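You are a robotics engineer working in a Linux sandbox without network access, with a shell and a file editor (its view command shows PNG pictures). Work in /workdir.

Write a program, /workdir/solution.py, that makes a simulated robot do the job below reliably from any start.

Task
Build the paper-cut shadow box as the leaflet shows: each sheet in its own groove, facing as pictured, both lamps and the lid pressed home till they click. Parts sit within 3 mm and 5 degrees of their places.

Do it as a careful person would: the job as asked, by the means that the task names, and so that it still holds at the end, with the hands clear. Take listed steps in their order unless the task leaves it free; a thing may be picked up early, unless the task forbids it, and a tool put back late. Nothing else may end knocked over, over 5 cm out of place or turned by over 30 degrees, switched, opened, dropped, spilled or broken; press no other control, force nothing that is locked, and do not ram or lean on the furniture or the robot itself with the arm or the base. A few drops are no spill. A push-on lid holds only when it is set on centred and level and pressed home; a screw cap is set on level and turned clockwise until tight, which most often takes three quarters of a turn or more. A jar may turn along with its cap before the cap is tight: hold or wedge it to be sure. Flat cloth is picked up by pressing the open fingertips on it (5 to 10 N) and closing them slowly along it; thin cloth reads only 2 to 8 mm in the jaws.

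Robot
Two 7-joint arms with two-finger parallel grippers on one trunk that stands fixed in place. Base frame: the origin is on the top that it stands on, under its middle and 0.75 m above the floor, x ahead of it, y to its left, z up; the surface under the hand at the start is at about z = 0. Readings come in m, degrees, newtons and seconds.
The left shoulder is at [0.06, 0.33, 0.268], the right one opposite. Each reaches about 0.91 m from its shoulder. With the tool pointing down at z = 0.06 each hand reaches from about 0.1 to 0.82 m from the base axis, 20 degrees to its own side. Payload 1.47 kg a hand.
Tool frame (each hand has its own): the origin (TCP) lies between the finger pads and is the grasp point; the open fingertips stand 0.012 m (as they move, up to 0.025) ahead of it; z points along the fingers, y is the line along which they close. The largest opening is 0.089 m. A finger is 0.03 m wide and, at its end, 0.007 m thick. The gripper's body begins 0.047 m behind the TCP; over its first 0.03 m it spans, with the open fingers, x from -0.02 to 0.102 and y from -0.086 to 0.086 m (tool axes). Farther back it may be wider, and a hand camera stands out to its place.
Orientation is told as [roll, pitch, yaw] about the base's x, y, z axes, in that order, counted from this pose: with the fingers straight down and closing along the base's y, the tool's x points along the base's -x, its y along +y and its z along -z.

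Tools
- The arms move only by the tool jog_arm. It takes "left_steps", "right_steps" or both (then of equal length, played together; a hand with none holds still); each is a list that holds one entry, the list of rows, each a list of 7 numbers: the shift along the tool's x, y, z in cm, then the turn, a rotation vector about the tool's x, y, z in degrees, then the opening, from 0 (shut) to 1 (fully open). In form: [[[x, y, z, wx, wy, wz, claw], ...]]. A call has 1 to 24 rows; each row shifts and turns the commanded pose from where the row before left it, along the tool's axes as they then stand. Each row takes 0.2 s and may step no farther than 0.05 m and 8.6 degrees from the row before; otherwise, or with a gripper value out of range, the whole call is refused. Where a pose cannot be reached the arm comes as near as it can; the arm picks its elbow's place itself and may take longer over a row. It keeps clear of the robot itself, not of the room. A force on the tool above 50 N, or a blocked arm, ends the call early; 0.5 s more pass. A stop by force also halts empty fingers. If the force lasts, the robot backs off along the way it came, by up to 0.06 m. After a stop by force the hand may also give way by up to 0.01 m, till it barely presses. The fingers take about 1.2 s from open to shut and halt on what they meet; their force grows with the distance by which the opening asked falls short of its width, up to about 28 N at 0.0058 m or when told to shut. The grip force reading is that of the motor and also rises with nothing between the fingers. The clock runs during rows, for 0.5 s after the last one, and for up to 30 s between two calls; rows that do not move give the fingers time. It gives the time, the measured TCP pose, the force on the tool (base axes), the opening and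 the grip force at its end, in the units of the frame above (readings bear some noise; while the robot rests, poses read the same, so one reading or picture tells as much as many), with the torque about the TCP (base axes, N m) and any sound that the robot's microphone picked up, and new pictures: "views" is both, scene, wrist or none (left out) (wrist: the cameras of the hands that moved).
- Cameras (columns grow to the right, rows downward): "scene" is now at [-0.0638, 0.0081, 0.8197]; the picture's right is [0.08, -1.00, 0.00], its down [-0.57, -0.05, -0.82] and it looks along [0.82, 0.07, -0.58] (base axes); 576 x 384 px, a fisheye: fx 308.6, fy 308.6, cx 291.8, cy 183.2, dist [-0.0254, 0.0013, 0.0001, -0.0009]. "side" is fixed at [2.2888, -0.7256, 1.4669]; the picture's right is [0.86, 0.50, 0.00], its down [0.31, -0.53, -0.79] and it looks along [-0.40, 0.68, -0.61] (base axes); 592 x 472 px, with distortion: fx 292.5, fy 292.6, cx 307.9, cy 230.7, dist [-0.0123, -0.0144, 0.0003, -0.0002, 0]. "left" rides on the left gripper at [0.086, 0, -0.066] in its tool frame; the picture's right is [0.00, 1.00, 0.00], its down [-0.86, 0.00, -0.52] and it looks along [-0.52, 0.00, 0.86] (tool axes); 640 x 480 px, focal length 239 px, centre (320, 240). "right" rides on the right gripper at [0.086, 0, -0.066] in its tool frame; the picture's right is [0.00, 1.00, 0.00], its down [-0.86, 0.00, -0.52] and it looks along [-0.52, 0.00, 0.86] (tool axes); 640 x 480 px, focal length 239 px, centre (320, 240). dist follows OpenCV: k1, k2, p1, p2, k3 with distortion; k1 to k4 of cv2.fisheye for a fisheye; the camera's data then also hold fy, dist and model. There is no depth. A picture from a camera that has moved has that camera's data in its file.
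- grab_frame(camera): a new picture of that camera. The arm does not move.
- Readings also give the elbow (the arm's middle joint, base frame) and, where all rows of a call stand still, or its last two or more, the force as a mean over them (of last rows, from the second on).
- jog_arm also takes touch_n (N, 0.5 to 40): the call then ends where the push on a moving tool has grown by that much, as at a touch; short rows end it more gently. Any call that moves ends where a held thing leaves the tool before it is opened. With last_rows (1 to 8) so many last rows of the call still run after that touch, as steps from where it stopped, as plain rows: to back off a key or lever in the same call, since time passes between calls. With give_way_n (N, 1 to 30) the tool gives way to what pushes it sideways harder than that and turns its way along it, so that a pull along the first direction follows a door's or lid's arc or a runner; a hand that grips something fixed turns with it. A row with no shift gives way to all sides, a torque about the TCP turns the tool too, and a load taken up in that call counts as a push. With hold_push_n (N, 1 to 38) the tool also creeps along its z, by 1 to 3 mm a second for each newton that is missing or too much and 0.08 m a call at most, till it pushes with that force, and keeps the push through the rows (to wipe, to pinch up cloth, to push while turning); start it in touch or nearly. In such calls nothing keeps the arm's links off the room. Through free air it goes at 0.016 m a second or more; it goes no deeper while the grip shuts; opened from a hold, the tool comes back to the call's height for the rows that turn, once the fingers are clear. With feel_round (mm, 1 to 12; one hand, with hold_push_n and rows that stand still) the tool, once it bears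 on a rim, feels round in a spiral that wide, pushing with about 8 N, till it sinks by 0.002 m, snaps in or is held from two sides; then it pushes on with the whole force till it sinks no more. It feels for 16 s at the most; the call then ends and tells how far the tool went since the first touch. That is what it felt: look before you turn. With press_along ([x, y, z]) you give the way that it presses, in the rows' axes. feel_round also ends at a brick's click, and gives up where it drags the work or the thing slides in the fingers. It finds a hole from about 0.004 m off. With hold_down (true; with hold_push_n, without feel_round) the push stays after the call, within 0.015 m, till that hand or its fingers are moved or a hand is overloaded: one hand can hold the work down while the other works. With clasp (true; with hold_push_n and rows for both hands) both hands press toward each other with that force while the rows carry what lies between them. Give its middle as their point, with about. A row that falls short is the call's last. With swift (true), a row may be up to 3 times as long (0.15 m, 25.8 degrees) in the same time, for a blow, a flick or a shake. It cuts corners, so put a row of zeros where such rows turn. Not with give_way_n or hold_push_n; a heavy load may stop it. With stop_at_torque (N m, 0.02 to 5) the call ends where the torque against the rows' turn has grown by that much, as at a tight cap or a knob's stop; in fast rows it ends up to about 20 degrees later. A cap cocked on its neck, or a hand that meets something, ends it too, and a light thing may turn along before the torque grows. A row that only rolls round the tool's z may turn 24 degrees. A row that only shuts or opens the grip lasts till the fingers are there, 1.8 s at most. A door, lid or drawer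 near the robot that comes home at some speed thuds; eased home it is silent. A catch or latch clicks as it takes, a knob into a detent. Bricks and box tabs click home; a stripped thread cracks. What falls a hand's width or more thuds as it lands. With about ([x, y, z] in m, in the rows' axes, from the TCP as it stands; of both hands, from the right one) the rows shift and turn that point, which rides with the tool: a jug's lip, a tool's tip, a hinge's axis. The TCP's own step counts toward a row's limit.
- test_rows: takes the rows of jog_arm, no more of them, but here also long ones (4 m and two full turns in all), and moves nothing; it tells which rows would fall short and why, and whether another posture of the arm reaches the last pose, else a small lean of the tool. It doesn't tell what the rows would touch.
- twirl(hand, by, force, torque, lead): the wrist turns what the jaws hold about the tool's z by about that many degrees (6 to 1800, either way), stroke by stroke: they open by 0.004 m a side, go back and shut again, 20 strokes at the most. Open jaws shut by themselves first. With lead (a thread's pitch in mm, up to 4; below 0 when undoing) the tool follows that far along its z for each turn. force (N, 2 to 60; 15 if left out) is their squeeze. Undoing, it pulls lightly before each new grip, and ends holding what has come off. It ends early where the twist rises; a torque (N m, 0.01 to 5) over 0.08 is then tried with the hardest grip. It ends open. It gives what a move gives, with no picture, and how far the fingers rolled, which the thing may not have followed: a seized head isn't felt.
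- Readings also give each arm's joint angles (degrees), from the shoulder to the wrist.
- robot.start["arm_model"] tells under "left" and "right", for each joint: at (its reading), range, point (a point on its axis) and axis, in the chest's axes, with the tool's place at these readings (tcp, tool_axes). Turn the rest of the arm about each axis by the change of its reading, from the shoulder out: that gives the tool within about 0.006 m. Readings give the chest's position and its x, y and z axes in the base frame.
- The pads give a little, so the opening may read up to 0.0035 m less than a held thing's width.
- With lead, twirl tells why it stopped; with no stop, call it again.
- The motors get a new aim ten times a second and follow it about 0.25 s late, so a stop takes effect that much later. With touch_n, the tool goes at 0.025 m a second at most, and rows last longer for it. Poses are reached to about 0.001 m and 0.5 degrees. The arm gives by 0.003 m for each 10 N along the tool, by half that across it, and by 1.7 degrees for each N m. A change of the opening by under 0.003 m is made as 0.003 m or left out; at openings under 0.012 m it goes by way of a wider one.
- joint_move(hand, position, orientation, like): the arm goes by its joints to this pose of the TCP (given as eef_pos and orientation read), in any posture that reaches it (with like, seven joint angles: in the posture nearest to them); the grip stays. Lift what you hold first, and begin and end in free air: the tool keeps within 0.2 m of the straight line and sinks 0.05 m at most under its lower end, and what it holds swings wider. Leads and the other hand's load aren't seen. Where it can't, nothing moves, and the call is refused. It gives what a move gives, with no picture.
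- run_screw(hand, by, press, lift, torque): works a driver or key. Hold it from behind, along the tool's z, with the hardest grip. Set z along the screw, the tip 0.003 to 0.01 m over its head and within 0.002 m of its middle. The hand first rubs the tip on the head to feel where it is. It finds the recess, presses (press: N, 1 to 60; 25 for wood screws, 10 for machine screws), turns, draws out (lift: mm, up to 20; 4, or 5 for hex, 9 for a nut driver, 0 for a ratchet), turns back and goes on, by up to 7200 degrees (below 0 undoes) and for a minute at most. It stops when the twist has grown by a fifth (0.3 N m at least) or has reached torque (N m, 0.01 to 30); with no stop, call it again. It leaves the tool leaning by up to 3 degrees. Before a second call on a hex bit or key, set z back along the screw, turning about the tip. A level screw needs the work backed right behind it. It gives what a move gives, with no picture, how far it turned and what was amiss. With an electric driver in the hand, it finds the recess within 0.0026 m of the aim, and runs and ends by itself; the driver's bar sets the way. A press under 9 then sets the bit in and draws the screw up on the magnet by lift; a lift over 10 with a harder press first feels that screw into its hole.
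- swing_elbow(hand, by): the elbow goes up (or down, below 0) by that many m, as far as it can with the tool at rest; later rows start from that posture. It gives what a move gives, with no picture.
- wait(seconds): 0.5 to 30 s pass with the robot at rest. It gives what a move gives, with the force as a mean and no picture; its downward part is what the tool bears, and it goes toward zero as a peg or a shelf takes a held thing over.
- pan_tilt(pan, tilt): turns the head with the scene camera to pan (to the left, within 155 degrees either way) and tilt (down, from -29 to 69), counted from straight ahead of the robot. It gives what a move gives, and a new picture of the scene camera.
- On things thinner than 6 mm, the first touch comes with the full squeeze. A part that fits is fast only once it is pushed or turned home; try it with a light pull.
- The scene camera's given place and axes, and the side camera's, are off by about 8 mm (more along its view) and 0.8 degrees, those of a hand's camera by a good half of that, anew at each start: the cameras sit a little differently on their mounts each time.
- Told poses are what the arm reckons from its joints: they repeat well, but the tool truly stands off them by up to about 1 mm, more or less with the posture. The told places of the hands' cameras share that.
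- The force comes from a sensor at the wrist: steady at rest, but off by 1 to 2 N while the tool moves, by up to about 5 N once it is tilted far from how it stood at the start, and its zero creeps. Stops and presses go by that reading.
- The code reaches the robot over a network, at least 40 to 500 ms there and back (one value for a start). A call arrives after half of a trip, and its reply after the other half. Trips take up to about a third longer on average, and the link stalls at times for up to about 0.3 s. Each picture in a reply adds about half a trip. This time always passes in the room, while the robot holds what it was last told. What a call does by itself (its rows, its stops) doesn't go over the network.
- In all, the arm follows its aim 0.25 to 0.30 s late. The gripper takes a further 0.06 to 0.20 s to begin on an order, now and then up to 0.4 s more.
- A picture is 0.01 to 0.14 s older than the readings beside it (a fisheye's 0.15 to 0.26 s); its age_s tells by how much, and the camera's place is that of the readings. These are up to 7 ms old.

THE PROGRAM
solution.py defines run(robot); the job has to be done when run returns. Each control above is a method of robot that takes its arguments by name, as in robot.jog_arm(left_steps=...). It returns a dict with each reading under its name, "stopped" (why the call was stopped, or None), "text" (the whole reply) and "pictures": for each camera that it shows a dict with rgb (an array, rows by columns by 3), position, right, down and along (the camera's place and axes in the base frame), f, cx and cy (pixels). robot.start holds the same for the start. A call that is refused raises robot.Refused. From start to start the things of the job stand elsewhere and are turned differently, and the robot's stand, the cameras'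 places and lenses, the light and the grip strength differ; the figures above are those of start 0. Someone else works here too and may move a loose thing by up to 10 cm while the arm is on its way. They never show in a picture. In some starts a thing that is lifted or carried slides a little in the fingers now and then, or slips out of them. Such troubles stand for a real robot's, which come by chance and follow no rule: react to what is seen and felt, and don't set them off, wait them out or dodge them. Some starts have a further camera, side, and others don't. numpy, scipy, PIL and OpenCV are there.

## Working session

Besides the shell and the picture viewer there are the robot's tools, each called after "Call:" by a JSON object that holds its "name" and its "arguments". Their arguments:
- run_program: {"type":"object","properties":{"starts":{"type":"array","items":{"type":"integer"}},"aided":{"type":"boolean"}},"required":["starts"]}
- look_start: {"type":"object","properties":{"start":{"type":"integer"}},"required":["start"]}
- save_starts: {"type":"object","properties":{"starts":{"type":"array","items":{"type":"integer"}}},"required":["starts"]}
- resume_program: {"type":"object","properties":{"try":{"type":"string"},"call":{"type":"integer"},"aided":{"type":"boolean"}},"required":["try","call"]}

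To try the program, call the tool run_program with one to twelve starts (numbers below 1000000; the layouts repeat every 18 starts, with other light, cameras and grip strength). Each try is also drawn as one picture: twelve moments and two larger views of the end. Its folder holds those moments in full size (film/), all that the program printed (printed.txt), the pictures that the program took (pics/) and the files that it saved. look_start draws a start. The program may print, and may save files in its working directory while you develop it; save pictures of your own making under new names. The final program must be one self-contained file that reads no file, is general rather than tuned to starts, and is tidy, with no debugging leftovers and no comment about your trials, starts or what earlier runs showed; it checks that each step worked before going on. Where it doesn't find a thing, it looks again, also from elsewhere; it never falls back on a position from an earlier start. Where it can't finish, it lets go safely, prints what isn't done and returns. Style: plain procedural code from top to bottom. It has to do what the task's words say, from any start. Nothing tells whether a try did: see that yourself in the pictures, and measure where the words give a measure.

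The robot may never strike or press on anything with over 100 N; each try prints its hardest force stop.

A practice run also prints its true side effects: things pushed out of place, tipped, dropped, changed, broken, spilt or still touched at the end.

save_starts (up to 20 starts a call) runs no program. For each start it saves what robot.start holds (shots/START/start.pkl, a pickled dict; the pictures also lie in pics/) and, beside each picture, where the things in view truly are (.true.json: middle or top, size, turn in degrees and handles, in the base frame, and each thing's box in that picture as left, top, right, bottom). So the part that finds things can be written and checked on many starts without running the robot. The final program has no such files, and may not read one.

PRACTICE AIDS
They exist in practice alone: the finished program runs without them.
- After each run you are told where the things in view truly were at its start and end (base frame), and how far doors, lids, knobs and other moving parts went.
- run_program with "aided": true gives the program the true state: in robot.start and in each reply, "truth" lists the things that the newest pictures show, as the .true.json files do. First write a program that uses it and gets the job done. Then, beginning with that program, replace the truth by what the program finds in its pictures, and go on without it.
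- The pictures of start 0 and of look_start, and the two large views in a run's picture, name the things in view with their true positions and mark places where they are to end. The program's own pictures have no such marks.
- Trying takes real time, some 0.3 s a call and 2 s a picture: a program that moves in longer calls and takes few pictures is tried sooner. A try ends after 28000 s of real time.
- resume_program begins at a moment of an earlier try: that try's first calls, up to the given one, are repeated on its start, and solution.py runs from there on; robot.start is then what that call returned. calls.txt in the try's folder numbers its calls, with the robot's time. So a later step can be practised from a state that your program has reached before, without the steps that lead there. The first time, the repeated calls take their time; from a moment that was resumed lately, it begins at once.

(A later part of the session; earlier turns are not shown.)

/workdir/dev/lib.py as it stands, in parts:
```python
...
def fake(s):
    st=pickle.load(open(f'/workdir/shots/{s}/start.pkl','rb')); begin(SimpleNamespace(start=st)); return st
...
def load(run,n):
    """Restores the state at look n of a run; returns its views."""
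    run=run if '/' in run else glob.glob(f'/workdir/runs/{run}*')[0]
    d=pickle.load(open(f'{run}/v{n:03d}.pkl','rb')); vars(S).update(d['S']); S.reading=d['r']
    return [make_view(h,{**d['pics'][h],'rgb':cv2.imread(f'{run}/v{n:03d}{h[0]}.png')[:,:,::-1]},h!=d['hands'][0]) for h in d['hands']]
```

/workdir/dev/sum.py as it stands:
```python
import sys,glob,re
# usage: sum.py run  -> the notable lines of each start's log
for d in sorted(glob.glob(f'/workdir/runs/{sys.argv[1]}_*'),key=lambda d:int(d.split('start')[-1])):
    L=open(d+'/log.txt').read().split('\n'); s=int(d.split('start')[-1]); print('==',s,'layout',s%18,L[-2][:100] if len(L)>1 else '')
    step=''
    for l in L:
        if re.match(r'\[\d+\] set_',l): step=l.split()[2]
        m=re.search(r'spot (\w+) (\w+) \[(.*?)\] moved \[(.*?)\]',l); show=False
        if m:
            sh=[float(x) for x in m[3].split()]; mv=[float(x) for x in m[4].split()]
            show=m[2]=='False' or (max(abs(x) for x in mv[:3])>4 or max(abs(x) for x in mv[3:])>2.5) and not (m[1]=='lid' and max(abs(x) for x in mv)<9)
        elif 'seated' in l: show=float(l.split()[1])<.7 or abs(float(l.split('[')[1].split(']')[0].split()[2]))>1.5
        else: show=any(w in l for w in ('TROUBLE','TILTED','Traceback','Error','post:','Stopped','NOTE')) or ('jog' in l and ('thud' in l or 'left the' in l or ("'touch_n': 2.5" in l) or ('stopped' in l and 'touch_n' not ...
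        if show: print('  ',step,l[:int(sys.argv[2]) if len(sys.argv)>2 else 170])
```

Call:
{"name": "run_program", "arguments": {"starts": [0,1,2,3,4,6,7,8,10,13,16,17], "aided": true}}

```text
start 0: the program ran to its end; ended at 480 s after 264 calls; force stops 0; side effects: none; picture: runs/016_start0/film.png
truly, at the start (base frame, m): grooved frame middle [0.61, 0.051, 0.074], turned 93.0 degrees; gold-edged pane middle [0.659, -0.187, 0.067], turned 93.0 degrees; black fir cutout middle [0.569, -0.192, 0.067], turned 93.0 degrees; blue boat cutout middle [0.749, -0.182, 0.067], turned 93.0 degrees; green hill cutout middle [0.524, -0.195, 0.067], turned 93.0 degrees; purple mountain cutout middle [0.704, -0.184, 0.067], turned 93.0 degrees; orange sunset cutout middle [0.614, -0.19, 0.067], turned 93.0 degrees; white diffuser middle [0.479, -0.197, 0.067], turned 93.0 degrees; battery lamp middle [0.479, 0.233, 0.061], turned 93.0 degrees; battery lamp middle [0.474, 0.323, 0.061], turned 93.0 degrees; oak lid middle [0.614, 0.305, 0.031], turned 162.0 degrees; leaflet middle [0.288, 0.101, 0.133], turned 97.0 degrees
truly, at the end (base frame, m): grooved frame middle [0.602, 0.048, 0.074], turned 91.0 degrees; gold-edged pane middle [0.661, 0.049, 0.079], turned 91.0 degrees; black fir cutout middle [0.647, 0.048, 0.079], turned 91.0 degrees; blue boat cutout middle [0.635, 0.048, 0.079], turned 91.0 degrees; green hill cutout middle [0.622, 0.048, 0.079], turned 91.0 degrees; purple mountain cutout middle [0.608, 0.048, 0.079], turned 91.0 degrees; orange sunset cutout middle [0.596, 0.048, 0.079], turned 91.0 degrees; white diffuser middle [0.583, 0.048, 0.079], turned 91.0 degrees; battery lamp middle [0.559, 0.011, 0.073], turned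 91.0 degrees; battery lamp middle [0.557, 0.083, 0.073], turned 84.0 degrees; oak lid middle [0.602, 0.048, 0.148], turned 91.0 degrees; tied bouquet middle [0.137, -0.622, 0.221], turned 90.0 degrees; leaflet middle [0.288, 0.101, 0.133], turned 97.0 degrees
The shadow box is built.

start 1: the program ran to its end; ended at 474 s after 263 calls; force stops 0; side effects: none; picture: runs/016_start1/film.png
truly, at the start (base frame, m): grooved frame middle [0.51, 0.051, 0.074], turned 93.0 degrees; gold-edged pane middle [0.559, -0.187, 0.067], turned 93.0 degrees; black fir cutout middle [0.469, -0.192, 0.067], turned 93.0 degrees; blue boat cutout middle [0.649, -0.182, 0.067], turned 93.0 degrees; green hill cutout middle [0.424, -0.195, 0.067], turned 93.0 degrees; purple mountain cutout middle [0.604, -0.184, 0.067], turned 93.0 degrees; orange sunset cutout middle [0.514, -0.19, 0.067], turned 93.0 degrees; white diffuser middle [0.379, -0.197, 0.067], turned 93.0 degrees; battery lamp middle [0.379, 0.233, 0.061], turned 93.0 degrees; battery lamp middle [0.374, 0.323, 0.061], turned 93.0 degrees; oak lid middle [0.555, 0.278, 0.031], turned -90.0 degrees; leaflet middle [0.187, 0.016, 0.133], turned 94.0 degrees; shadow box board middle [0.5, 0.05, 0.021], turned 93.0 degrees
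truly, at the end (base frame, m): grooved frame middle [0.501, 0.048, 0.074], turned 91.0 degrees; gold-edged pane middle [0.559, 0.049, 0.079], turned 91.0 degrees; black fir cutout middle [0.547, 0.05, 0.079], turned 91.0 degrees; blue boat cutout middle [0.534, 0.05, 0.079], turned 91.0 degrees; green hill cutout middle [0.521, 0.049, 0.079], turned 91.0 degrees; purple mountain cutout middle [0.508, 0.048, 0.079], turned 91.0 degrees; orange sunset cutout middle [0.494, 0.048, 0.079], turned 91.0 degrees; white diffuser middle [0.482, 0.048, 0.079], turned 91.0 degrees; battery lamp middle [0.458, 0.011, 0.073], turned 91.0 degrees; battery lamp middle [0.457, 0.083, 0.073], turned 91.0 degrees; oak lid middle [0.476, 0.303, 0.031], turned -93.0 degrees
Not done: lid

start 2: the program ran to its end; ended at 215 s after 88 calls; force stops 0; side effects: none; picture: runs/016_start2/film.png
truly, at the start (base frame, m): grooved frame middle [0.61, 0.001, 0.074], turned 93.0 degrees; gold-edged pane middle [0.659, -0.237, 0.067], turned 93.0 degrees; black fir cutout middle [0.569, -0.242, 0.067], turned 93.0 degrees; blue boat cutout middle [0.749, -0.232, 0.067], turned 93.0 degrees; green hill cutout middle [0.524, -0.245, 0.067], turned 93.0 degrees; purple mountain cutout middle [0.704, -0.234, 0.067], turned 93.0 degrees; orange sunset cutout middle [0.614, -0.239, 0.067], turned 93.0 degrees; white diffuser middle [0.479, -0.247, 0.067], turned 93.0 degrees; battery lamp middle [0.479, 0.184, 0.061], turned 93.0 degrees; battery lamp middle [0.474, 0.273, 0.061], turned 93.0 degrees; oak lid middle [0.686, 0.222, 0.031], turned 100.0 degrees; tied bouquet middle [0.137, -0.672, 0.221], turned 90.0 degrees; leaflet middle [0.264, 0.016, 0.133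], turned 92.0 degrees; glass jar middle [0.153, -0.665, 0.079], turned 90.0 degrees
truly, at the end (base frame, m): grooved frame middle [0.597, -0.012, 0.074], turned 91.0 degrees; gold-edged pane middle [0.659, -0.237, 0.067], turned 93.0 degrees; black fir cutout middle [0.569, -0.242, 0.067], turned 93.0 degrees; blue boat cutout middle [0.749, -0.232, 0.067], turned 93.0 degrees; green hill cutout middle [0.524, -0.245, 0.067], turned 93.0 degrees; purple mountain cutout middle [0.704, -0.234, 0.067], turned 93.0 degrees; orange sunset cutout middle [0.614, -0.239, 0.067], turned 93.0 degrees; white diffuser middle [0.479, -0.247, 0.067], turned 93.0 degrees; battery lamp middle [0.551, -0.062, 0.082], turned 97.0 degrees; battery lamp middle [0.474, 0.273, 0.061], turned 93.0 degrees; oak lid middle [0.686, 0.222, 0.031], turned 100.0 degrees; tied bouquet middle [0.137, -0.672, 0.221], turned 90.0 degrees
Not done: first lamp, second lamp, white diffuser, orange sunset, purple mountain, green hill, blue boat, black fir, gold pane, lid

start 3: the program ran to its end; ended at 264 s after 133 calls; force stops 0; side effects: none; picture: runs/016_start3/film.png
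truly, at the start (base frame, m): grooved frame middle [0.56, 0.051, 0.074], turned 93.0 degrees; gold-edged pane middle [0.609, -0.187, 0.067], turned 93.0 degrees; black fir cutout middle [0.519, -0.192, 0.067], turned 93.0 degrees; blue boat cutout middle [0.699, -0.182, 0.067], turned 93.0 degrees; green hill cutout middle [0.474, -0.195, 0.067], turned 93.0 degrees; purple mountain cutout middle [0.654, -0.184, 0.067], turned 93.0 degrees; orange sunset cutout middle [0.564, -0.19, 0.067], turned 93.0 degrees; white diffuser middle [0.429, -0.197, 0.067], turned 93.0 degrees; battery lamp middle [0.429, 0.233, 0.061], turned 93.0 degrees; battery lamp middle [0.424, 0.323, 0.061], turned 93.0 degrees; oak lid middle [0.596, 0.288, 0.031], turned 93.0 degrees; tied bouquet middle [0.087, -0.622, 0.221], turned 90.0 degrees; glass jar middle [0.103, -0.615, 0.079], turned 90.0 degrees; leaflet middle [0.208, -0.023, 0.133], turned 102.0 degrees; shadow box board middle [0.55, 0.05, 0.021], turned 93.0 degrees; red t-shirt middle [0.581, -0.719, 0.032], its own corners (two of the hem, then the upper outer ends) [[0.66, -0.71, 0.001], [0.589, -0.722, 0.001], [0.526, -0.623, 0.001], [0.64, -0.792, 0.001]], the middle of its top edge [0.496, -0.701, 0.005], 20% lying open
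truly, at the end (base frame, m): grooved frame middle [0.561, 0.051, 0.074], turned 93.0 degrees; gold-edged pane middle [0.609, -0.187, 0.067], turned 93.0 degrees; black fir cutout middle [0.519, -0.192, 0.067], turned 93.0 degrees; blue boat cutout middle [0.699, -0.182, 0.067], turned 93.0 degrees; green hill cutout middle [0.474, -0.195, 0.067], turned 93.0 degrees; purple mountain cutout middle [0.654, -0.184, 0.067], turned 93.0 degrees; orange sunset cutout middle [0.564, -0.191, 0.067], turned 93.0 degrees; white diffuser middle [0.54, 0.05, 0.079], turned 93.0 degrees; battery lamp middle [0.519, 0.012, 0.073], turned 94.0 degrees; battery lamp middle [0.515, 0.084, 0.073], turned 101.0 degrees; oak lid middle [0.596, 0.288, 0.031], turned 93.0 degrees; tied bouquet middle [0.087, -0.622, 0.221], turned 90.0 degrees
Not done: orange sunset, purple mountain, green hill, blue boat, black fir, gold pane, lid

start 4: the program ran to its end; ended at 487 s after 276 calls; force stops 0; side effects: none; picture: runs/016_start4/film.png
truly, at the start (base frame, m): grooved frame middle [0.56, 0.051, 0.074], turned 93.0 degrees; gold-edged pane middle [0.609, -0.187, 0.067], turned 93.0 degrees; black fir cutout middle [0.519, -0.192, 0.067], turned 93.0 degrees; blue boat cutout middle [0.699, -0.182, 0.067], turned 93.0 degrees; green hill cutout middle [0.474, -0.195, 0.067], turned 93.0 degrees; purple mountain cutout middle [0.654, -0.184, 0.067], turned 93.0 degrees; orange sunset cutout middle [0.564, -0.19, 0.067], turned 93.0 degrees; white diffuser middle [0.429, -0.197, 0.067], turned 93.0 degrees; battery lamp middle [0.429, 0.233, 0.061], turned 93.0 degrees; battery lamp middle [0.424, 0.323, 0.061], turned 93.0 degrees; oak lid middle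 [0.596, 0.288, 0.031], turned 93.0 degrees; leaflet middle [0.22, -0.043, 0.133], turned 89.0 degrees; shadow box board middle [0.55, 0.05, 0.021], turned 93.0 degrees
truly, at the end (base frame, m): grooved frame middle [0.548, 0.048, 0.074], turned 91.0 degrees; gold-edged pane middle [0.606, 0.048, 0.079], turned 91.0 degrees; black fir cutout middle [0.593, 0.05, 0.079], turned 91.0 degrees; blue boat cutout middle [0.58, 0.048, 0.079], turned 91.0 degrees; green hill cutout middle [0.567, 0.049, 0.079], turned 91.0 degrees; purple mountain cutout middle [0.555, 0.047, 0.079], turned 91.0 degrees; orange sunset cutout middle [0.541, 0.048, 0.079], turned 91.0 degrees; white diffuser middle [0.529, 0.047, 0.079], turned 91.0 degrees; battery lamp middle [0.505, 0.011, 0.073], turned 91.0 degrees; battery lamp middle [0.503, 0.083, 0.073], turned 91.0 degrees; oak lid middle [0.548, 0.048, 0.148], turned 91.0 degrees; tied bouquet middle [0.087, -0.622, 0.221], turned 90.0 degrees
The shadow box is built.

start 6: the program ran to its end; ended at 479 s after 278 calls; force stops 0; side effects: none; picture: runs/016_start6/film.png
truly, at the start (base frame, m): grooved frame middle [0.61, 0.001, 0.074], turned 93.0 degrees; gold-edged pane middle [0.659, -0.237, 0.067], turned 93.0 degrees; black fir cutout middle [0.569, -0.242, 0.067], turned 93.0 degrees; blue boat cutout middle [0.749, -0.232, 0.067], turned 93.0 degrees; green hill cutout middle [0.524, -0.245, 0.067], turned 93.0 degrees; purple mountain cutout middle [0.704, -0.234, 0.067], turned 93.0 degrees; orange sunset cutout middle [0.614, -0.24, 0.067], turned 93.0 degrees; white diffuser middle [0.479, -0.247, 0.067], turned 93.0 degrees; battery lamp middle [0.479, 0.183, 0.061], turned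 93.0 degrees; battery lamp middle [0.474, 0.273, 0.061], turned 93.0 degrees; oak lid middle [0.691, 0.292, 0.03], turned 88.0 degrees; leaflet middle [0.268, 0.073, 0.133], turned 88.0 degrees; shadow box board middle [0.6, 0.0, 0.021], turned 93.0 degrees
truly, at the end (base frame, m): grooved frame middle [0.598, -0.001, 0.074], turned 92.0 degrees; gold-edged pane middle [0.656, 0.0, 0.079], turned 91.0 degrees; black fir cutout middle [0.644, -0.001, 0.079], turned 92.0 degrees; blue boat cutout middle [0.631, -0.001, 0.079], turned 92.0 degrees; green hill cutout middle [0.618, -0.001, 0.079], turned 92.0 degrees; purple mountain cutout middle [0.604, -0.001, 0.079], turned 91.0 degrees; orange sunset cutout middle [0.592, -0.002, 0.079], turned 91.0 degrees; white diffuser middle [0.579, -0.003, 0.079], turned 92.0 degrees; battery lamp middle [0.555, -0.038, 0.073], turned 90.0 degrees; battery lamp middle [0.553, 0.034, 0.073], turned 90.0 degrees; oak lid middle [0.598, -0.001, 0.147], turned 91.0 degrees; leaflet middle [0.268, 0.073, 0.133], turned 88.0 degrees; tied bouquet middle [0.137, -0.672, 0.221], turned 90.0 degrees
The shadow box is built.

start 7: the program ran to its end; ended at 114 s after 50 calls; force stops 0; side effects: cut lamp is still touched; picture: runs/016_start7/film.png
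truly, at the start (base frame, m): grooved frame middle [0.61, -0.049, 0.074], turned 93.0 degrees; gold-edged pane middle [0.659, -0.287, 0.067], turned 93.0 degrees; black fir cutout middle [0.569, -0.292, 0.067], turned 93.0 degrees; blue boat cutout middle [0.749, -0.282, 0.067], turned 93.0 degrees; green hill cutout middle [0.524, -0.295, 0.067], turned 93.0 degrees; purple mountain cutout middle [0.704, -0.284, 0.067], turned 93.0 degrees; orange sunset cutout middle [0.614, -0.289, 0.067], turned 93.0 degrees; white diffuser middle [0.479, -0.297, 0.067], turned 93.0 degrees; battery lamp middle [0.479, 0.134, 0.061], turned 93.0 degrees; battery lamp middle [0.474, 0.223, 0.061], turned 93.0 degrees; oak lid middle [0.623, 0.168, 0.031], turned -6.0 degrees; tied bouquet middle [0.137, -0.722, 0.221], turned 90.0 degrees; glass jar middle [0.153, -0.715, 0.079], turned 90.0 degrees; leaflet middle [0.279, -0.051, 0.133], turned 94.0 degrees
truly, at the end (base frame, m): grooved frame middle [0.61, -0.049, 0.074], turned 93.0 degrees; gold-edged pane middle [0.659, -0.287, 0.067], turned 93.0 degrees; black fir cutout middle [0.569, -0.292, 0.067], turned 93.0 degrees; blue boat cutout middle [0.749, -0.282, 0.067], turned 93.0 degrees; green hill cutout middle [0.524, -0.295, 0.067], turned 93.0 degrees; purple mountain cutout middle [0.704, -0.284, 0.067], turned 93.0 degrees; orange sunset cutout middle [0.614, -0.289, 0.067], turned 93.0 degrees; white diffuser middle [0.479, -0.297, 0.067], turned 93.0 degrees; battery lamp middle [0.554, -0.048, 0.196], turned 93.0 degrees; battery lamp middle [0.474, 0.223, 0.061], turned 93.0 degrees; oak lid middle [0.623, 0.168, 0.031], turned -6.0 degrees; shadow box board middle [0.6, -0.05, 0.021], turned 93.0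 degrees; leaflet middle [0.279, -0.051, 0.133], turned 94.0 degrees
Not done: first lamp, second lamp, white diffuser, orange sunset, purple mountain, green hill, blue boat, black fir, gold pane, lid

start 8: the program ran to its end; ended at 483 s after 280 calls; force stops 0; side effects: none; picture: runs/016_start8/film.png
truly, at the start (base frame, m): grooved frame middle [0.56, 0.001, 0.074], turned 93.0 degrees; gold-edged pane middle [0.609, -0.237, 0.067], turned 93.0 degrees; black fir cutout middle [0.519, -0.242, 0.067], turned 93.0 degrees; blue boat cutout middle [0.699, -0.232, 0.067], turned 93.0 degrees; green hill cutout middle [0.474, -0.245, 0.067], turned 93.0 degrees; purple mountain cutout middle [0.654, -0.234, 0.067], turned 93.0 degrees; orange sunset cutout middle [0.564, -0.239, 0.067], turned 93.0 degrees; white diffuser middle [0.429, -0.247, 0.067], turned 93.0 degrees; battery lamp middle [0.429, 0.184, 0.061], turned 93.0 degrees; battery lamp middle [0.424, 0.273, 0.061], turned 93.0 degrees; oak lid middle [0.626, 0.226, 0.031], turned 11.0 degrees; tied bouquet middle [0.087, -0.672, 0.221], turned 90.0 degrees; leaflet middle [0.228, 0.034, 0.133], turned 86.0 degrees; glass jar middle [0.103, -0.665, 0.079], turned 90.0 degrees; shadow box board middle [0.55, 0.0, 0.021], turned 93.0 degrees
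truly, at the end (base frame, m): grooved frame middle [0.554, -0.001, 0.074], turned 92.0 degrees; gold-edged pane middle [0.612, 0.001, 0.079], turned 92.0 degrees; black fir cutout middle [0.599, 0.002, 0.079], turned 92.0 degrees; blue boat cutout middle [0.586, 0.001, 0.079], turned 92.0 degrees; green hill cutout middle [0.573, 0.0, 0.079], turned 92.0 degrees; purple mountain cutout middle [0.56, -0.001, 0.079], turned 92.0 degrees; orange sunset cutout middle [0.547, -0.001, 0.079], turned 92.0 degrees; white diffuser middle [0.534, -0.001, 0.079], turned 92.0 degrees; oak lid middle [0.554, 0.0, 0.148], turned -88.0 degrees
The shadow box is built.

start 10: the program ran to its end; ended at 480 s after 278 calls; force stops 0; side effects: none; picture: runs/016_start10/film.png
truly, at the start (base frame, m): grooved frame middle [0.56, 0.051, 0.074], turned 93.0 degrees; gold-edged pane middle [0.609, -0.187, 0.067], turned 93.0 degrees; black fir cutout middle [0.519, -0.192, 0.067], turned 93.0 degrees; blue boat cutout middle [0.699, -0.182, 0.067], turned 93.0 degrees; green hill cutout middle [0.474, -0.195, 0.067], turned 93.0 degrees; purple mountain cutout middle [0.654, -0.184, 0.067], turned 93.0 degrees; orange sunset cutout middle [0.564, -0.189, 0.067], turned 93.0 degrees; white diffuser middle [0.429, -0.197, 0.067], turned 93.0 degrees; battery lamp middle [0.429, 0.234, 0.061], turned 93.0 degrees; battery lamp middle [0.424, 0.323, 0.061], turned 93.0 degrees; oak lid middle [0.614, 0.257, 0.031], turned 20.0 degrees; red t-shirt middle [0.582, -0.719, 0.032], its own corners (two of the hem, then the upper outer ends) [[0.66, -0.709, 0.001], [0.589, -0.722, 0.001], [0.527, -0.623, 0.001], [0.641, -0.792, 0.001]], the middle of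 its top edge [0.497, -0.701, 0.005], 20% lying open; tied bouquet middle [0.087, -0.622, 0.221], turned 90.0 degrees; leaflet middle [0.207, -0.002, 0.133], turned 97.0 degrees; glass jar middle [0.103, -0.615, 0.079], turned 90.0 degrees; bead spoon middle [0.441, -0.998, 0.007], turned -178.0 degrees
truly, at the end (base frame, m): grooved frame middle [0.555, 0.049, 0.074], turned 92.0 degrees; gold-edged pane middle [0.612, 0.052, 0.079], turned 92.0 degrees; black fir cutout middle [0.6, 0.051, 0.079], turned 92.0 degrees; blue boat cutout middle [0.587, 0.049, 0.079], turned 92.0 degrees; green hill cutout middle [0.573, 0.05, 0.079], turned 92.0 degrees; purple mountain cutout middle [0.56, 0.049, 0.079], turned 92.0 degrees; orange sunset cutout middle [0.548, 0.049, 0.079], turned 92.0 degrees; white diffuser middle [0.534, 0.049, 0.079], turned 92.0 degrees; oak lid middle [0.555, 0.049, 0.147], turned -88.0 degrees; tied bouquet middle [0.087, -0.622, 0.221], turned 90.0 degrees
The shadow box is built.

start 13: the program ran to its end; ended at 596 s after 270 calls; force stops 0; side effects: none; picture: runs/016_start13/film.png
truly, at the start (base frame, m): grooved frame middle [0.61, 0.051, 0.074], turned 93.0 degrees; gold-edged pane middle [0.659, -0.187, 0.067], turned 93.0 degrees; black fir cutout middle [0.569, -0.192, 0.067], turned 93.0 degrees; blue boat cutout middle [0.749, -0.182, 0.067], turned 93.0 degrees; green hill cutout middle [0.524, -0.195, 0.067], turned 93.0 degrees; purple mountain cutout middle [0.704, -0.184, 0.067], turned 93.0 degrees; orange sunset cutout middle [0.614, -0.19, 0.067], turned 93.0 degrees; white diffuser middle [0.479, -0.197, 0.067], turned 93.0 degrees; battery lamp middle [0.479, 0.233,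 0.061], turned 93.0 degrees; battery lamp middle [0.474, 0.323, 0.061], turned 93.0 degrees; oak lid middle [0.703, 0.333, 0.03], turned -78.0 degrees; leaflet middle [0.287, 0.089, 0.133], turned 89.0 degrees; shadow box board middle [0.6, 0.05, 0.021], turned 93.0 degrees; tied bouquet middle [0.137, -0.622, 0.221], turned 90.0 degrees
truly, at the end (base frame, m): grooved frame middle [0.602, 0.048, 0.074], turned 91.0 degrees; gold-edged pane middle [0.661, 0.05, 0.079], turned 91.0 degrees; black fir cutout middle [0.648, 0.05, 0.079], turned 91.0 degrees; blue boat cutout middle [0.635, 0.05, 0.079], turned 91.0 degrees; green hill cutout middle [0.622, 0.049, 0.079], turned 91.0 degrees; purple mountain cutout middle [0.609, 0.049, 0.079], turned 91.0 degrees; orange sunset cutout middle [0.596, 0.048, 0.079], turned 91.0 degrees; white diffuser middle [0.583, 0.048, 0.079], turned 91.0 degrees; battery lamp middle [0.559, 0.011, 0.073], turned 92.0 degrees; battery lamp middle [0.557, 0.083, 0.073], turned 91.0 degrees; oak lid middle [0.602, 0.049, 0.148], turned -89.0 degrees; tied bouquet middle [0.137, -0.622, 0.221], turned 90.0 degrees; leaflet middle [0.287, 0.089, 0.133], turned 89.0 degrees
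The shadow box is built.

start 16: the program ran to its end; ended at 222 s after 120 calls; force stops 0; side effects: none; picture: runs/016_start16/film.png
truly, at the start (base frame, m): grooved frame middle [0.61, 0.001, 0.074], turned 93.0 degrees; gold-edged pane middle [0.659, -0.237, 0.067], turned 93.0 degrees; black fir cutout middle [0.569, -0.242, 0.067], turned 93.0 degrees; blue boat cutout middle [0.749, -0.232, 0.067], turned 93.0 degrees; green hill cutout middle [0.524, -0.245, 0.067], turned 93.0 degrees; purple mountain cutout middle [0.704, -0.234, 0.067], turned 93.0 degrees; orange sunset cutout middle [0.614, -0.24, 0.067], turned 93.0 degrees; white diffuser middle [0.479, -0.247, 0.067], turned 93.0 degrees; battery lamp middle [0.479, 0.183, 0.061], turned 93.0 degrees; battery lamp middle [0.474, 0.273, 0.061], turned 93.0 degrees; oak lid middle [0.663, 0.234, 0.031], turned -132.0 degrees; tied bouquet middle [0.137, -0.672, 0.221], turned 90.0 degrees; leaflet middle [0.275, 0.065, 0.133], turned 93.0 degrees; glass jar middle [0.153, -0.665, 0.079], turned 90.0 degrees; shadow box board middle [0.6, 0.0, 0.021], turned 93.0 degrees
truly, at the end (base frame, m): grooved frame middle [0.61, 0.001, 0.074], turned 93.0 degrees; gold-edged pane middle [0.659, -0.237, 0.067], turned 93.0 degrees; black fir cutout middle [0.569, -0.242, 0.067], turned 93.0 degrees; blue boat cutout middle [0.749, -0.232, 0.067], turned 93.0 degrees; green hill cutout middle [0.524, -0.245, 0.067], turned 93.0 degrees; purple mountain cutout middle [0.704, -0.234, 0.067], turned 93.0 degrees; orange sunset cutout middle [0.614, -0.24, 0.067], turned 93.0 degrees; white diffuser middle [0.479, -0.247, 0.067], turned 93.0 degrees; battery lamp middle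 [0.568, -0.038, 0.073], turned 93.0 degrees; battery lamp middle [0.564, 0.034, 0.073], turned 94.0 degrees; oak lid middle [0.663, 0.234, 0.031], turned -132.0 degrees; tied bouquet middle [0.137, -0.672, 0.221], turned 90.0 degrees; leaflet middle [0.275, 0.065, 0.133], turned 93.0 degrees
Not done: white diffuser, orange sunset, purple mountain, green hill, blue boat, black fir, gold pane, lid

start 17: the program ran to its end; ended at 111 s after 47 calls; force stops 0; side effects: cut lamp is still touched; picture: runs/016_start17/film.png
truly, at the start (base frame, m): grooved frame middle [0.66, 0.001, 0.074], turned 93.0 degrees; gold-edged pane middle [0.709, -0.237, 0.067], turned 93.0 degrees; black fir cutout middle [0.619, -0.242, 0.067], turned 93.0 degrees; blue boat cutout middle [0.799, -0.232, 0.067], turned 93.0 degrees; green hill cutout middle [0.574, -0.245, 0.067], turned 93.0 degrees; purple mountain cutout middle [0.754, -0.234, 0.067], turned 93.0 degrees; orange sunset cutout middle [0.664, -0.24, 0.067], turned 93.0 degrees; white diffuser middle [0.529, -0.247, 0.067], turned 93.0 degrees; battery lamp middle [0.529, 0.183, 0.061], turned 93.0 degrees; battery lamp middle [0.524, 0.273, 0.061], turned 93.0 degrees; oak lid middle [0.687, 0.238, 0.031], turned 127.0 degrees; leaflet middle [0.32, 0.084, 0.133], turned 100.0 degrees; shadow box board middle [0.65, 0.0, 0.021], turned 93.0 degrees
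truly, at the end (base frame, m): grooved frame middle [0.66, 0.001, 0.074], turned 93.0 degrees; gold-edged pane middle [0.709, -0.237, 0.067], turned 93.0 degrees; black fir cutout middle [0.619, -0.242, 0.067], turned 93.0 degrees; blue boat cutout middle [0.799, -0.232, 0.067], turned 93.0 degrees; green hill cutout middle [0.574, -0.245, 0.067], turned 93.0 degrees; purple mountain cutout middle [0.754, -0.234, 0.067], turned 93.0 degrees; orange sunset cutout middle [0.664, -0.24, 0.067], turned 93.0 degrees; white diffuser middle [0.529, -0.247, 0.067], turned 93.0 degrees; battery lamp middle [0.607, -0.005, 0.195], turned 93.0 degrees; battery lamp middle [0.524, 0.273, 0.061], turned 93.0 degrees; oak lid middle [0.687, 0.238, 0.031], turned 127.0 degrees; shadow box board middle [0.65, 0.0, 0.021], turned 93.0 degrees; leaflet middle [0.32, 0.084, 0.133], turned 100.0 degrees
Not done: first lamp, second lamp, white diffuser, orange sunset, purple mountain, green hill, blue boat, black fir, gold pane, lid
```

```bash
cd /workdir; python dev/sum.py 016
```

```text
== 0 layout 0 The shadow box is built.
   white    seated 0.97 [-0.  -0.  -2.2 -0.1 -0.   0. ]
   orange    seated 0.97 [-0.  -0.  -2.2 -0.  -0.   0. ]
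   purple    seated 0.94 [-0.   0.  -1.7 -0.1 -0.   0. ]
   blue [335]   v42 spot blue True [81. 88.] moved [-0.1 -2.  -8.2 -0.4 -0.2 -0.1] 0.3s
   gold    seated 0.97 [-0.  -0.  -1.6 -0.1 -0.   0. ]
== 1 layout 1 Not done: lid
   white    seated 1.0 [-0.   0.  -2.3  0.  -0.  -0. ]
   purple [255]   v33 spot purple True [94. 91.] moved [ 0.8  0.3 -6.9  0.1 -0.7  0.2] 0.2s
   green    seated 0.94 [-0.  -0.  -2.3 -0.2 -0.   0. ]
   blue    seated 0.97 [-0.   0.  -1.6 -0.3 -0.   0. ]
   gold    seated 0.94 [-0.   0.  -2.5  0.1 -0.  -0. ]
   lid [436]   TROUBLE in set_lid : the fingers did not get it
   lid Stopped: the fingers did not get it
   lid [436] post: tcp [554.9 277.3  92.9] [ 486.6 -201.8  211.5] {}
== 2 layout 2 Not done: first lamp, second lamp, white diffuser, orange sunset, purple mountain, green hill, blue 
   first [137]   v19 spot first True [75.] moved [-1.1 -0.1 -8.1 -0.2  4.7  0. ] 0.2s
   first [170]   jog l {} [562.3 -36.4 155.4] F [1.4, -0.2, 2.6] T [0.0, 0.05, 0.0] op 0.0 ['left hand out of reach, approached as far as the arm can: row 3 (row 3: joint 1 at its
   first [170]   TROUBLE in set_lamp : it did not click
   first Stopped: it did not click
   first [170] post: tcp [562.3 -36.4 155.4] [ 604.8 -248.8  210.6] {}
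   first [177]   jog l {} [563.1 -35.4 169.8] F [0.5, -0.2, 0.5] T [0.03, 0.07, 0.0] op 88.9 ['left hand out of reach, approached as far as the arm can: row 1 (row 1: joint 1 at i
   first [215]   TILTED battery lamp [0.551, -0.062, 0.082] 97.0 20 [0.031, 0.134]
== 3 layout 3 Not done: orange sunset, purple mountain, green hill, blue boat, black fir, gold pane, lid
   first [116]   v17 spot first True [82.] moved [ 2.8 -0.2 -2.7 -0.3 -5.1 -0.1] 0.2s
   first [117]   v18 spot first True [87.] moved [-3.3  0.2  2.   0.1  4.4  0. ] 0.0s
   white [200]   v24 spot white True [84. 91.] moved [-1.1  0.5 -6.4  0.5  0.2  0.1] 0.0s
   white    seated 1.0 [-0.   0.  -2.5 -0.  -0.   0. ]
   orange [229]   jog r {} [ 565.2 -198.   264.5] F [0.4, 0.1, 0.5] T [-0.06, 0.03, 0.03] op 0.0 ['stopped in row 5 (right hand): the held thing left the tool; the commanded pose i
   orange [229]   TROUBLE in set_sheet : it slipped out of the fingers
   orange Stopped: it slipped out of the fingers
   orange [229] post: tcp [429.8  43.1 315.1] [ 565.2 -198.   264.5] {}
== 4 layout 4 The shadow box is built.
   second [155]   v21 spot second True [78.] moved [ 0.6 -0.  -4.8  0.  -6.2 -0.2] 0.2s
   second [158]   v22 spot second True [81.] moved [-2.3  0.5  0.7 -0.   2.7 -0. ] 0.0s
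   second [160]   v23 spot second True [72.] moved [ 1.3 -0.1  3.7  0.1  3.6 -0.1] 0.2s
   second [162]   v24 spot second True [81.] moved [ 1.6 -0.  -4.5  0.  -7.  -0.1] 0.2s
   white    seated 1.0 [-0.   0.  -2.4  0.1 -0.  -0. ]
   orange    seated 0.94 [-0.   0.  -1.7 -0.2 -0.   0. ]
   blue    seated 0.94 [-0.   0.  -1.6 -0.1 -0.   0. ]
   gold    seated 0.94 [-0.   0.  -2.4  0.2 -0.  -0. ]
== 6 layout 6 The shadow box is built.
   second [145]   v21 spot second True [79.] moved [ 3.  -0.2 -2.9 -0.1 -5.1 -0. ] 0.2s
   second [148]   v22 spot second True [69.] moved [-2.4  0.9  0.8  0.2  4.2 -0.1] 0.2s
   second [150]   v23 spot second True [75.] moved [ 2.9 -0.1 -1.9 -0.  -4.  -0. ] 0.2s
   second [152]   v24 spot second True [73.] moved [0.6 0.7 8.3 0.3 8.6 0. ] 0.2s
   second [155]   v25 spot second True [83.] moved [-0.9 -0.1 -7.6 -0.1 -6.7 -0. ] 0.2s
   white    seated 1.0 [-0.   0.  -2.2 -0.  -0.   0. ]
   blue    seated 0.97 [-0.  -0.  -2.  -0.1 -0.   0. ]
   gold    seated 0.94 [-0.  -0.  -2.1  0.  -0.  -0. ]
== 7 layout 7 Not done: first lamp, second lamp, white diffuser, orange sunset, purple mountain, green hill, blue 
   first [110]   jog l {} [553.4 -47.6 240.3] F [0.1, 0.1, -0.2] T [-0.02, -0.01, -0.01] op 20.9 ['left hand out of reach, approached as far as the arm can: row 10 (row 10: joint 
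   first [110]   jog l {} [553.3 -47.6 240.7] F [0.0, 0.0, -0.2] T [-0.01, 0.0, 0.0] op 20.9 ['left hand out of reach, approached as far as the arm can: row 1 (row 1: joint 1 at i
   first [111]   jog l {} [553.3 -47.6 240.7] F [0.0, 0.1, -0.1] T [-0.02, -0.01, 0.0] op 20.9 ['left hand out of reach, approached as far as the arm can: row 1 (row 1: joint 1 at
   first [111]   TROUBLE in set_lamp : the arm does not get there
   first Stopped: the arm does not get there
   first [111] post: tcp [553.3 -47.6 240.7] [ 604.3 -300.1  211.7] {'left': 'first lamp'}
== 8 layout 8 The shadow box is built.
   first [90]   v15 spot first True [88.] moved [ 0.9 89.4  0.2 -0.  -0.1 12. ] 0.3s
   second [135]   v20 spot second True [85.] moved [  0.9 -90.6   0.3   0.1  -0.1  18. ] 0.3s
   white    seated 1.0 [-0.   0.  -2.7  0.  -0.  -0. ]
   orange    seated 0.94 [-0.  -0.  -2.4 -0.3 -0.   0. ]
   black [379]   v54 spot black True [92. 89.] moved [ 0.8 -1.5 -9.7 -0.7 -0.5  0.3] 0.3s
   gold    seated 0.94 [-0.   0.  -2.1  0.  -0.  -0. ]
== 10 layout 10 The shadow box is built.
   white    seated 0.97 [-0.  -0.  -2.3  0.  -0.  -0. ]
   orange    seated 0.97 [-0.   0.  -1.6 -0.2 -0.   0. ]
   gold    seated 0.94 [-0.   0.  -2.2  0.  -0.  -0. ]
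== 13 layout 13 The shadow box is built.
   second [181]   v21 spot second True [76.] moved [ 2.4 -0.5 -2.8  0.1 -5.2 -0. ] 0.2s
   second [184]   v22 spot second True [70.] moved [-1.   0.4  5.1 -0.   5.7 -0.1] 0.1s
   white [241]   v25 spot white True [83. 86.] moved [-0.6 -0.7 -4.6  0.   0.2  0.1] 0.0s
   white    seated 1.0 [-0.   0.  -2.5 -0.1 -0.   0. ]
   orange    seated 0.94 [-0.   0.  -1.8 -0.2 -0.   0. ]
   purple    seated 0.94 [-0. -0. -2. -0. -0.  0.]
   blue [431]   v48 spot blue True [83. 90.] moved [ 0.9 -0.5 -6.1  0.  -0.4  0.1] 0.0s
   blue    seated 0.94 [-0.   0.  -2.3 -0.1 -0.   0. ]
   gold    seated 0.94 [-0.   0.  -2.3  0.1 -0.  -0. ]
== 16 layout 16 Not done: white diffuser, orange sunset, purple mountain, green hill, blue boat, black fir, gold pan
   first [109]   v17 spot first True [85.] moved [ 3.1 -0.1 -3.6 -0.3 -5.6 -0. ] 0.2s
   first [111]   v18 spot first True [80.] moved [-2.5  0.3  1.6  0.1  4.6 -0. ] 0.2s
   first [112]   v19 spot first True [87.] moved [ 2.6 -0.4 -2.3 -0.2 -4.4 -0.1] 0.2s
   first [114]   v20 spot first True [81.] moved [-2.5 -0.   2.1  0.1  4.3  0. ] 0.0s
   second [154]   v24 spot second True [74.] moved [ 2.9 -0.1 -2.8 -0.3 -5.6 -0. ] 0.2s
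   second [156]   v25 spot second True [74.] moved [-3.5  0.   1.6  0.1  4.6  0.1] 0.2s
   second [158]   v26 spot second True [75.] moved [ 3.9 -0.1 -2.2 -0.2 -5.3 -0.1] 0.2s
   second [162]   v28 spot second True [73.] moved [-2.6  0.3  1.5  0.3  3.5  0.1] 0.2s
   white [187]   jog l {} [545.5  28.1 330.6] F [-0.1, -0.3, 0.6] T [0.04, -0.02, -0.01] op 88.7 ['left hand out of reach, approached as far as the arm can: row 11 (row 11: joint 
   white [188]   jog l {} [545.6  28.  330.6] F [-0.2, -0.1, 0.5] T [0.01, -0.03, -0.02] op 88.7 ['left hand out of reach, approached as far as the arm can: row 1 (row 1: joint 1 
   white [189]   jog l {} [544.5  29.2 330.2] F [0.0, 0.1, 0.3] T [-0.02, 0.0, 0.0] op 88.7 ['left hand out of reach, approached as far as the arm can: row 1 (row 1: joint 1 at it
   white [190]   jog l {} [543.6  30.2 330.3] F [0.0, -0.4, 0.1] T [0.04, 0.01, -0.01] op 88.7 ['left hand out of reach, approached as far as the arm can: row 1 (row 1: joint 1 at
   white [190]   TROUBLE in set_sheet : the arm does not get there
   white Stopped: the arm does not get there
   white [190] post: tcp [543.6  30.2 330.3] [ 443.8 -260.5  186.1] {}
== 17 layout 17 Not done: first lamp, second lamp, white diffuser, orange sunset, purple mountain, green hill, blue 
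   first [106]   jog l {} [606.3  -4.1 240.4] F [-0.1, 0.2, -0.4] T [-0.04, -0.01, 0.0] op 20.8 ['left hand out of reach, approached as far as the arm can: row 10 (row 10: joint 1
   first [107]   jog l {} [606.7  -5.2 240.5] F [0.2, 0.4, -0.3] T [-0.05, 0.03, 0.0] op 20.8 ['left hand out of reach, approached as far as the arm can: row 1 (row 1: joint 1 at 
   first [108]   jog l {} [606.7  -5.2 240.3] F [0.2, 0.3, -0.4] T [-0.04, 0.04, 0.0] op 20.8 ['left hand out of reach, approached as far as the arm can: row 1 (row 1: joint 1 at 
   first [108]   TROUBLE in set_lamp : the arm does not get there
   first Stopped: the arm does not get there
   first [108] post: tcp [606.7  -5.2 240.3] [ 654.  -248.5  209.7] {'left': 'first lamp'}
```

```bash
cd /workdir; grep -m2 "out of reach" runs/016_start7/log.txt; cd dev; python - <<'E'
from lib import *
for s in (7,17,16,2,4,0):
    print('start',s)
    for f in sorted(glob.glob(f'/workdir/runs/016_start{s}/v*.pkl'))[:(24 if s in(16,2) else 17)]:
        d=pickle.load(open(f,'rb')); r=d['r']
        if d['hands'][0]=='left' or f.endswith(('016.pkl','017.pkl')): print('  ',f[-7:-4],np.round(r['left_joint angles']).astype(int),np.round(np.array(r['left_elbow'])*1000).astype(int),np.round(np.array(r['left_eef_pos'])*1000).astype(int))
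    if s==17: break
st=fake(7); a=st['arm_model']['left']; print(a['at'],np.array(a['axis']),np.array(a['point']),a['range'])
E
grep -h "rel home" /workdir/runs/016_start4/log.txt | cut -c1-110 | tail -22
```

```text
[110]   jog l {} [553.4 -47.6 240.3] F [0.1, 0.1, -0.2] T [-0.02, -0.01, -0.01] op 20.9 ['left hand out of reach, approached as far as the arm can: row 10 (row 10: joint 1 at its end (1 is at the shoulder); short by 0.04 m and 0.0 degrees)']
[110]   jog l {} [553.3 -47.6 240.7] F [0.0, 0.0, -0.2] T [-0.01, 0.0, 0.0] op 20.9 ['left hand out of reach, approached as far as the arm can: row 1 (row 1: joint 1 at its end (1 is at the shoulder); short by 0.021 m and 0.0 degrees)']
start 7
   001 [  49   30  -29   45   15  106 -152] [201 206 499] [533   6 428]
   002 [ 56  33 -42  45  23 103 -64] [197 192 494] [543 -10 429]
   003 [  74   13  -33   92   -7   62 -136] [119 232 543] [520 -52 326]
   004 [  36   42  -30   44   35   97 -119] [261 215 455] [629  16 334]
   005 [ 53  44 -44  43  30  96 -36] [227 168 453] [594 -41 342]
   006 [103  30 -75  91  20  64  28] [ 76 166 516] [523 -52 328]
   007 [ 66  51 -67  43  40  98 114] [202 131 437] [572 -68 340]
   008 [ 146   26 -135  121   23   69  -26] [  1 247 548] [461 167 319]
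   015 [ 154  -23 -122   64  -20  103 -154] [205 350 527] [570 201 429]
   016 [ 139  -10 -112  125  -12   52   37] [146 340 553] [480 134 154]
   017 [175 -62 -91  69 -63  98  69] [324 300 403] [553 -48 241]
start 17
   001 [  46   28  -22   47   11  105 -150] [201 212 502] [533   6 428]
   002 [  58   13  -24   92   -7   60 -142] [137 246 543] [566  -2 323]
   003 [  28   42  -23   44   31   94 -123] [275 240 453] [663  68 330]
   004 [ 47  42 -39  46  26  92 -40] [240 188 458] [634  10 338]
   005 [ 88  22 -62  91  11  61  27] [112 197 529] [569  -2 324]
   006 [ 60  49 -61  44  34  95 110] [220 148 440] [615 -22 335]
   007 [ 89 -29 -62 115 -26  70   4] [104 450 537] [511 217 320]
   014 [ 158  -48  -90   42  -58  120 -151] [280 363 466] [620 252 428]
   015 [ 129  -29 -104  117  -33   60   44] [196 416 518] [529 184 156]
   016 [176 -65 -92  60 -67 101  61] [329 298 392] [607  -5 240]
[64.23, -21.19, -23.81, 109.32, -8.4, 90.2, -138.11] [[ 0.    0.   -1.  ]
 [ 0.9   0.43  0.  ]
 [ 0.16 -0.33 -0.93]
 [ 0.66  0.74 -0.15]
 [-0.74  0.67 -0.  ]
 [ 0.67  0.74  0.  ]
 [-0.    0.    1.  ]] [[0.06 0.33 0.  ]
 [0.06 0.33 0.  ]
 [0.01 0.43 0.27]
 [0.05 0.39 0.29]
 [0.32 0.17 0.37]
 [0.32 0.17 0.37]
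 [0.37 0.12 0.27]] [[-175.0, 175.0], [-116.0, 118.0], [-175.0, 175.0], [-3.0, 181.0], [-175.0, 175.0], [-95.0, 178.0], [-175.0, 175.0]]
[242]   rel home [  3.3   0.8 119.2   0.4  -0.9  -0.5] frame [557.4  51.4  10.4   0.    0.    4.3]
[244]   rel home [  0.2   0.3 120.1   0.   -0.3   0. ] frame [557.3  51.1  10.1  -0.1   0.1   4.4]
[275]   rel home [  2.3   0.5 120.9   0.2  -0.   -0.1] frame [555.1  50.1  10.3  -0.1   0.    3.5]
[278]   rel home [  1.5   0.4 120.8   0.1  -0.5  -0.1] frame [555.3  50.2  10.2  -0.1   0.    3.6]
[280]   rel home [  0.3   0.5 120.5   0.2   0.   -0.1] frame [555.   50.   10.2  -0.1   0.1   3.6]
[310]   rel home [  1.1   0.4 121.2   0.3  -0.5   0.1] frame [553.4  49.3  10.6  -0.1   0.2   3. ]
[312]   rel home [ -0.3   0.5 120.    0.3  -0.2   0.1] frame [553.6  49.1  10.2  -0.2   0.1   3. ]
[314]   rel home [ -0.7  -0.3 119.9  -0.1   0.1   0.1] frame [553.4  49.1  10.2  -0.2   0.1   3. ]
[316]   rel home [ -0.8  -0.3 119.9  -0.1   0.1   0.1] frame [553.4  49.1  10.2  -0.2   0.1   3. ]
[318]   rel home [ -0.8  -0.3 119.9  -0.1   0.1   0.1] frame [553.4  49.   10.2  -0.2   0.1   3.1]
[350]   rel home [  1.7   0.6 121.1   0.   -0.4  -0.5] frame [552.3  49.1  10.4  -0.1   0.2   2.5]
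[353]   rel home [  0.    0.7 119.7  -0.1  -0.    0.1] frame [552.6  48.7  10.7  -0.1   0.1   2.5]
[355]   rel home [  0.2   0.7 119.6  -0.1  -0.1   0.1] frame [552.5  48.7  10.6  -0.1   0.1   2.5]
[357]   rel home [  0.2  -0.2 120.4  -0.   -0.1   0.1] frame [552.6  48.9  10.5  -0.1   0.1   2.5]
[388]   rel home [  2.3   1.3 120.9   0.3  -0.5  -0.1] frame [550.8  48.5  10.6  -0.1   0.1   2. ]
[390]   rel home [  0.8   0.2 119.8   0.1  -0.4  -0.1] frame [550.5  48.4  10.4  -0.1   0.1   2. ]
[392]   rel home [  0.8   0.1 119.9   0.1  -0.5  -0.1] frame [550.4  48.4  10.3  -0.1   0.2   2. ]
[394]   rel home [  0.1   0.2 119.8   0.   -0.   -0.1] frame [550.6  48.5  10.6  -0.1   0.1   2.2]
[424]   rel home [  2.5  -0.3 119.7   0.   -0.7   0. ] frame [549.   47.8  10.7  -0.1   0.    1.6]
[426]   rel home [  0.   -0.  120.9   0.2   0.    0. ] frame [548.7  47.6  10.5  -0.2   0.    1.5]
[468]   rel home [-0.1 -1.5 20.6  0.3 -0.1  0.1] frame [548.1  49.3  10.5  -0.2   0.1   1. ]
[470]   rel home [ 0.   0.3 20.2  0.4 -0.2  0.1] frame [548.3  48.9  10.2  -0.3   0.1   0.9]
```

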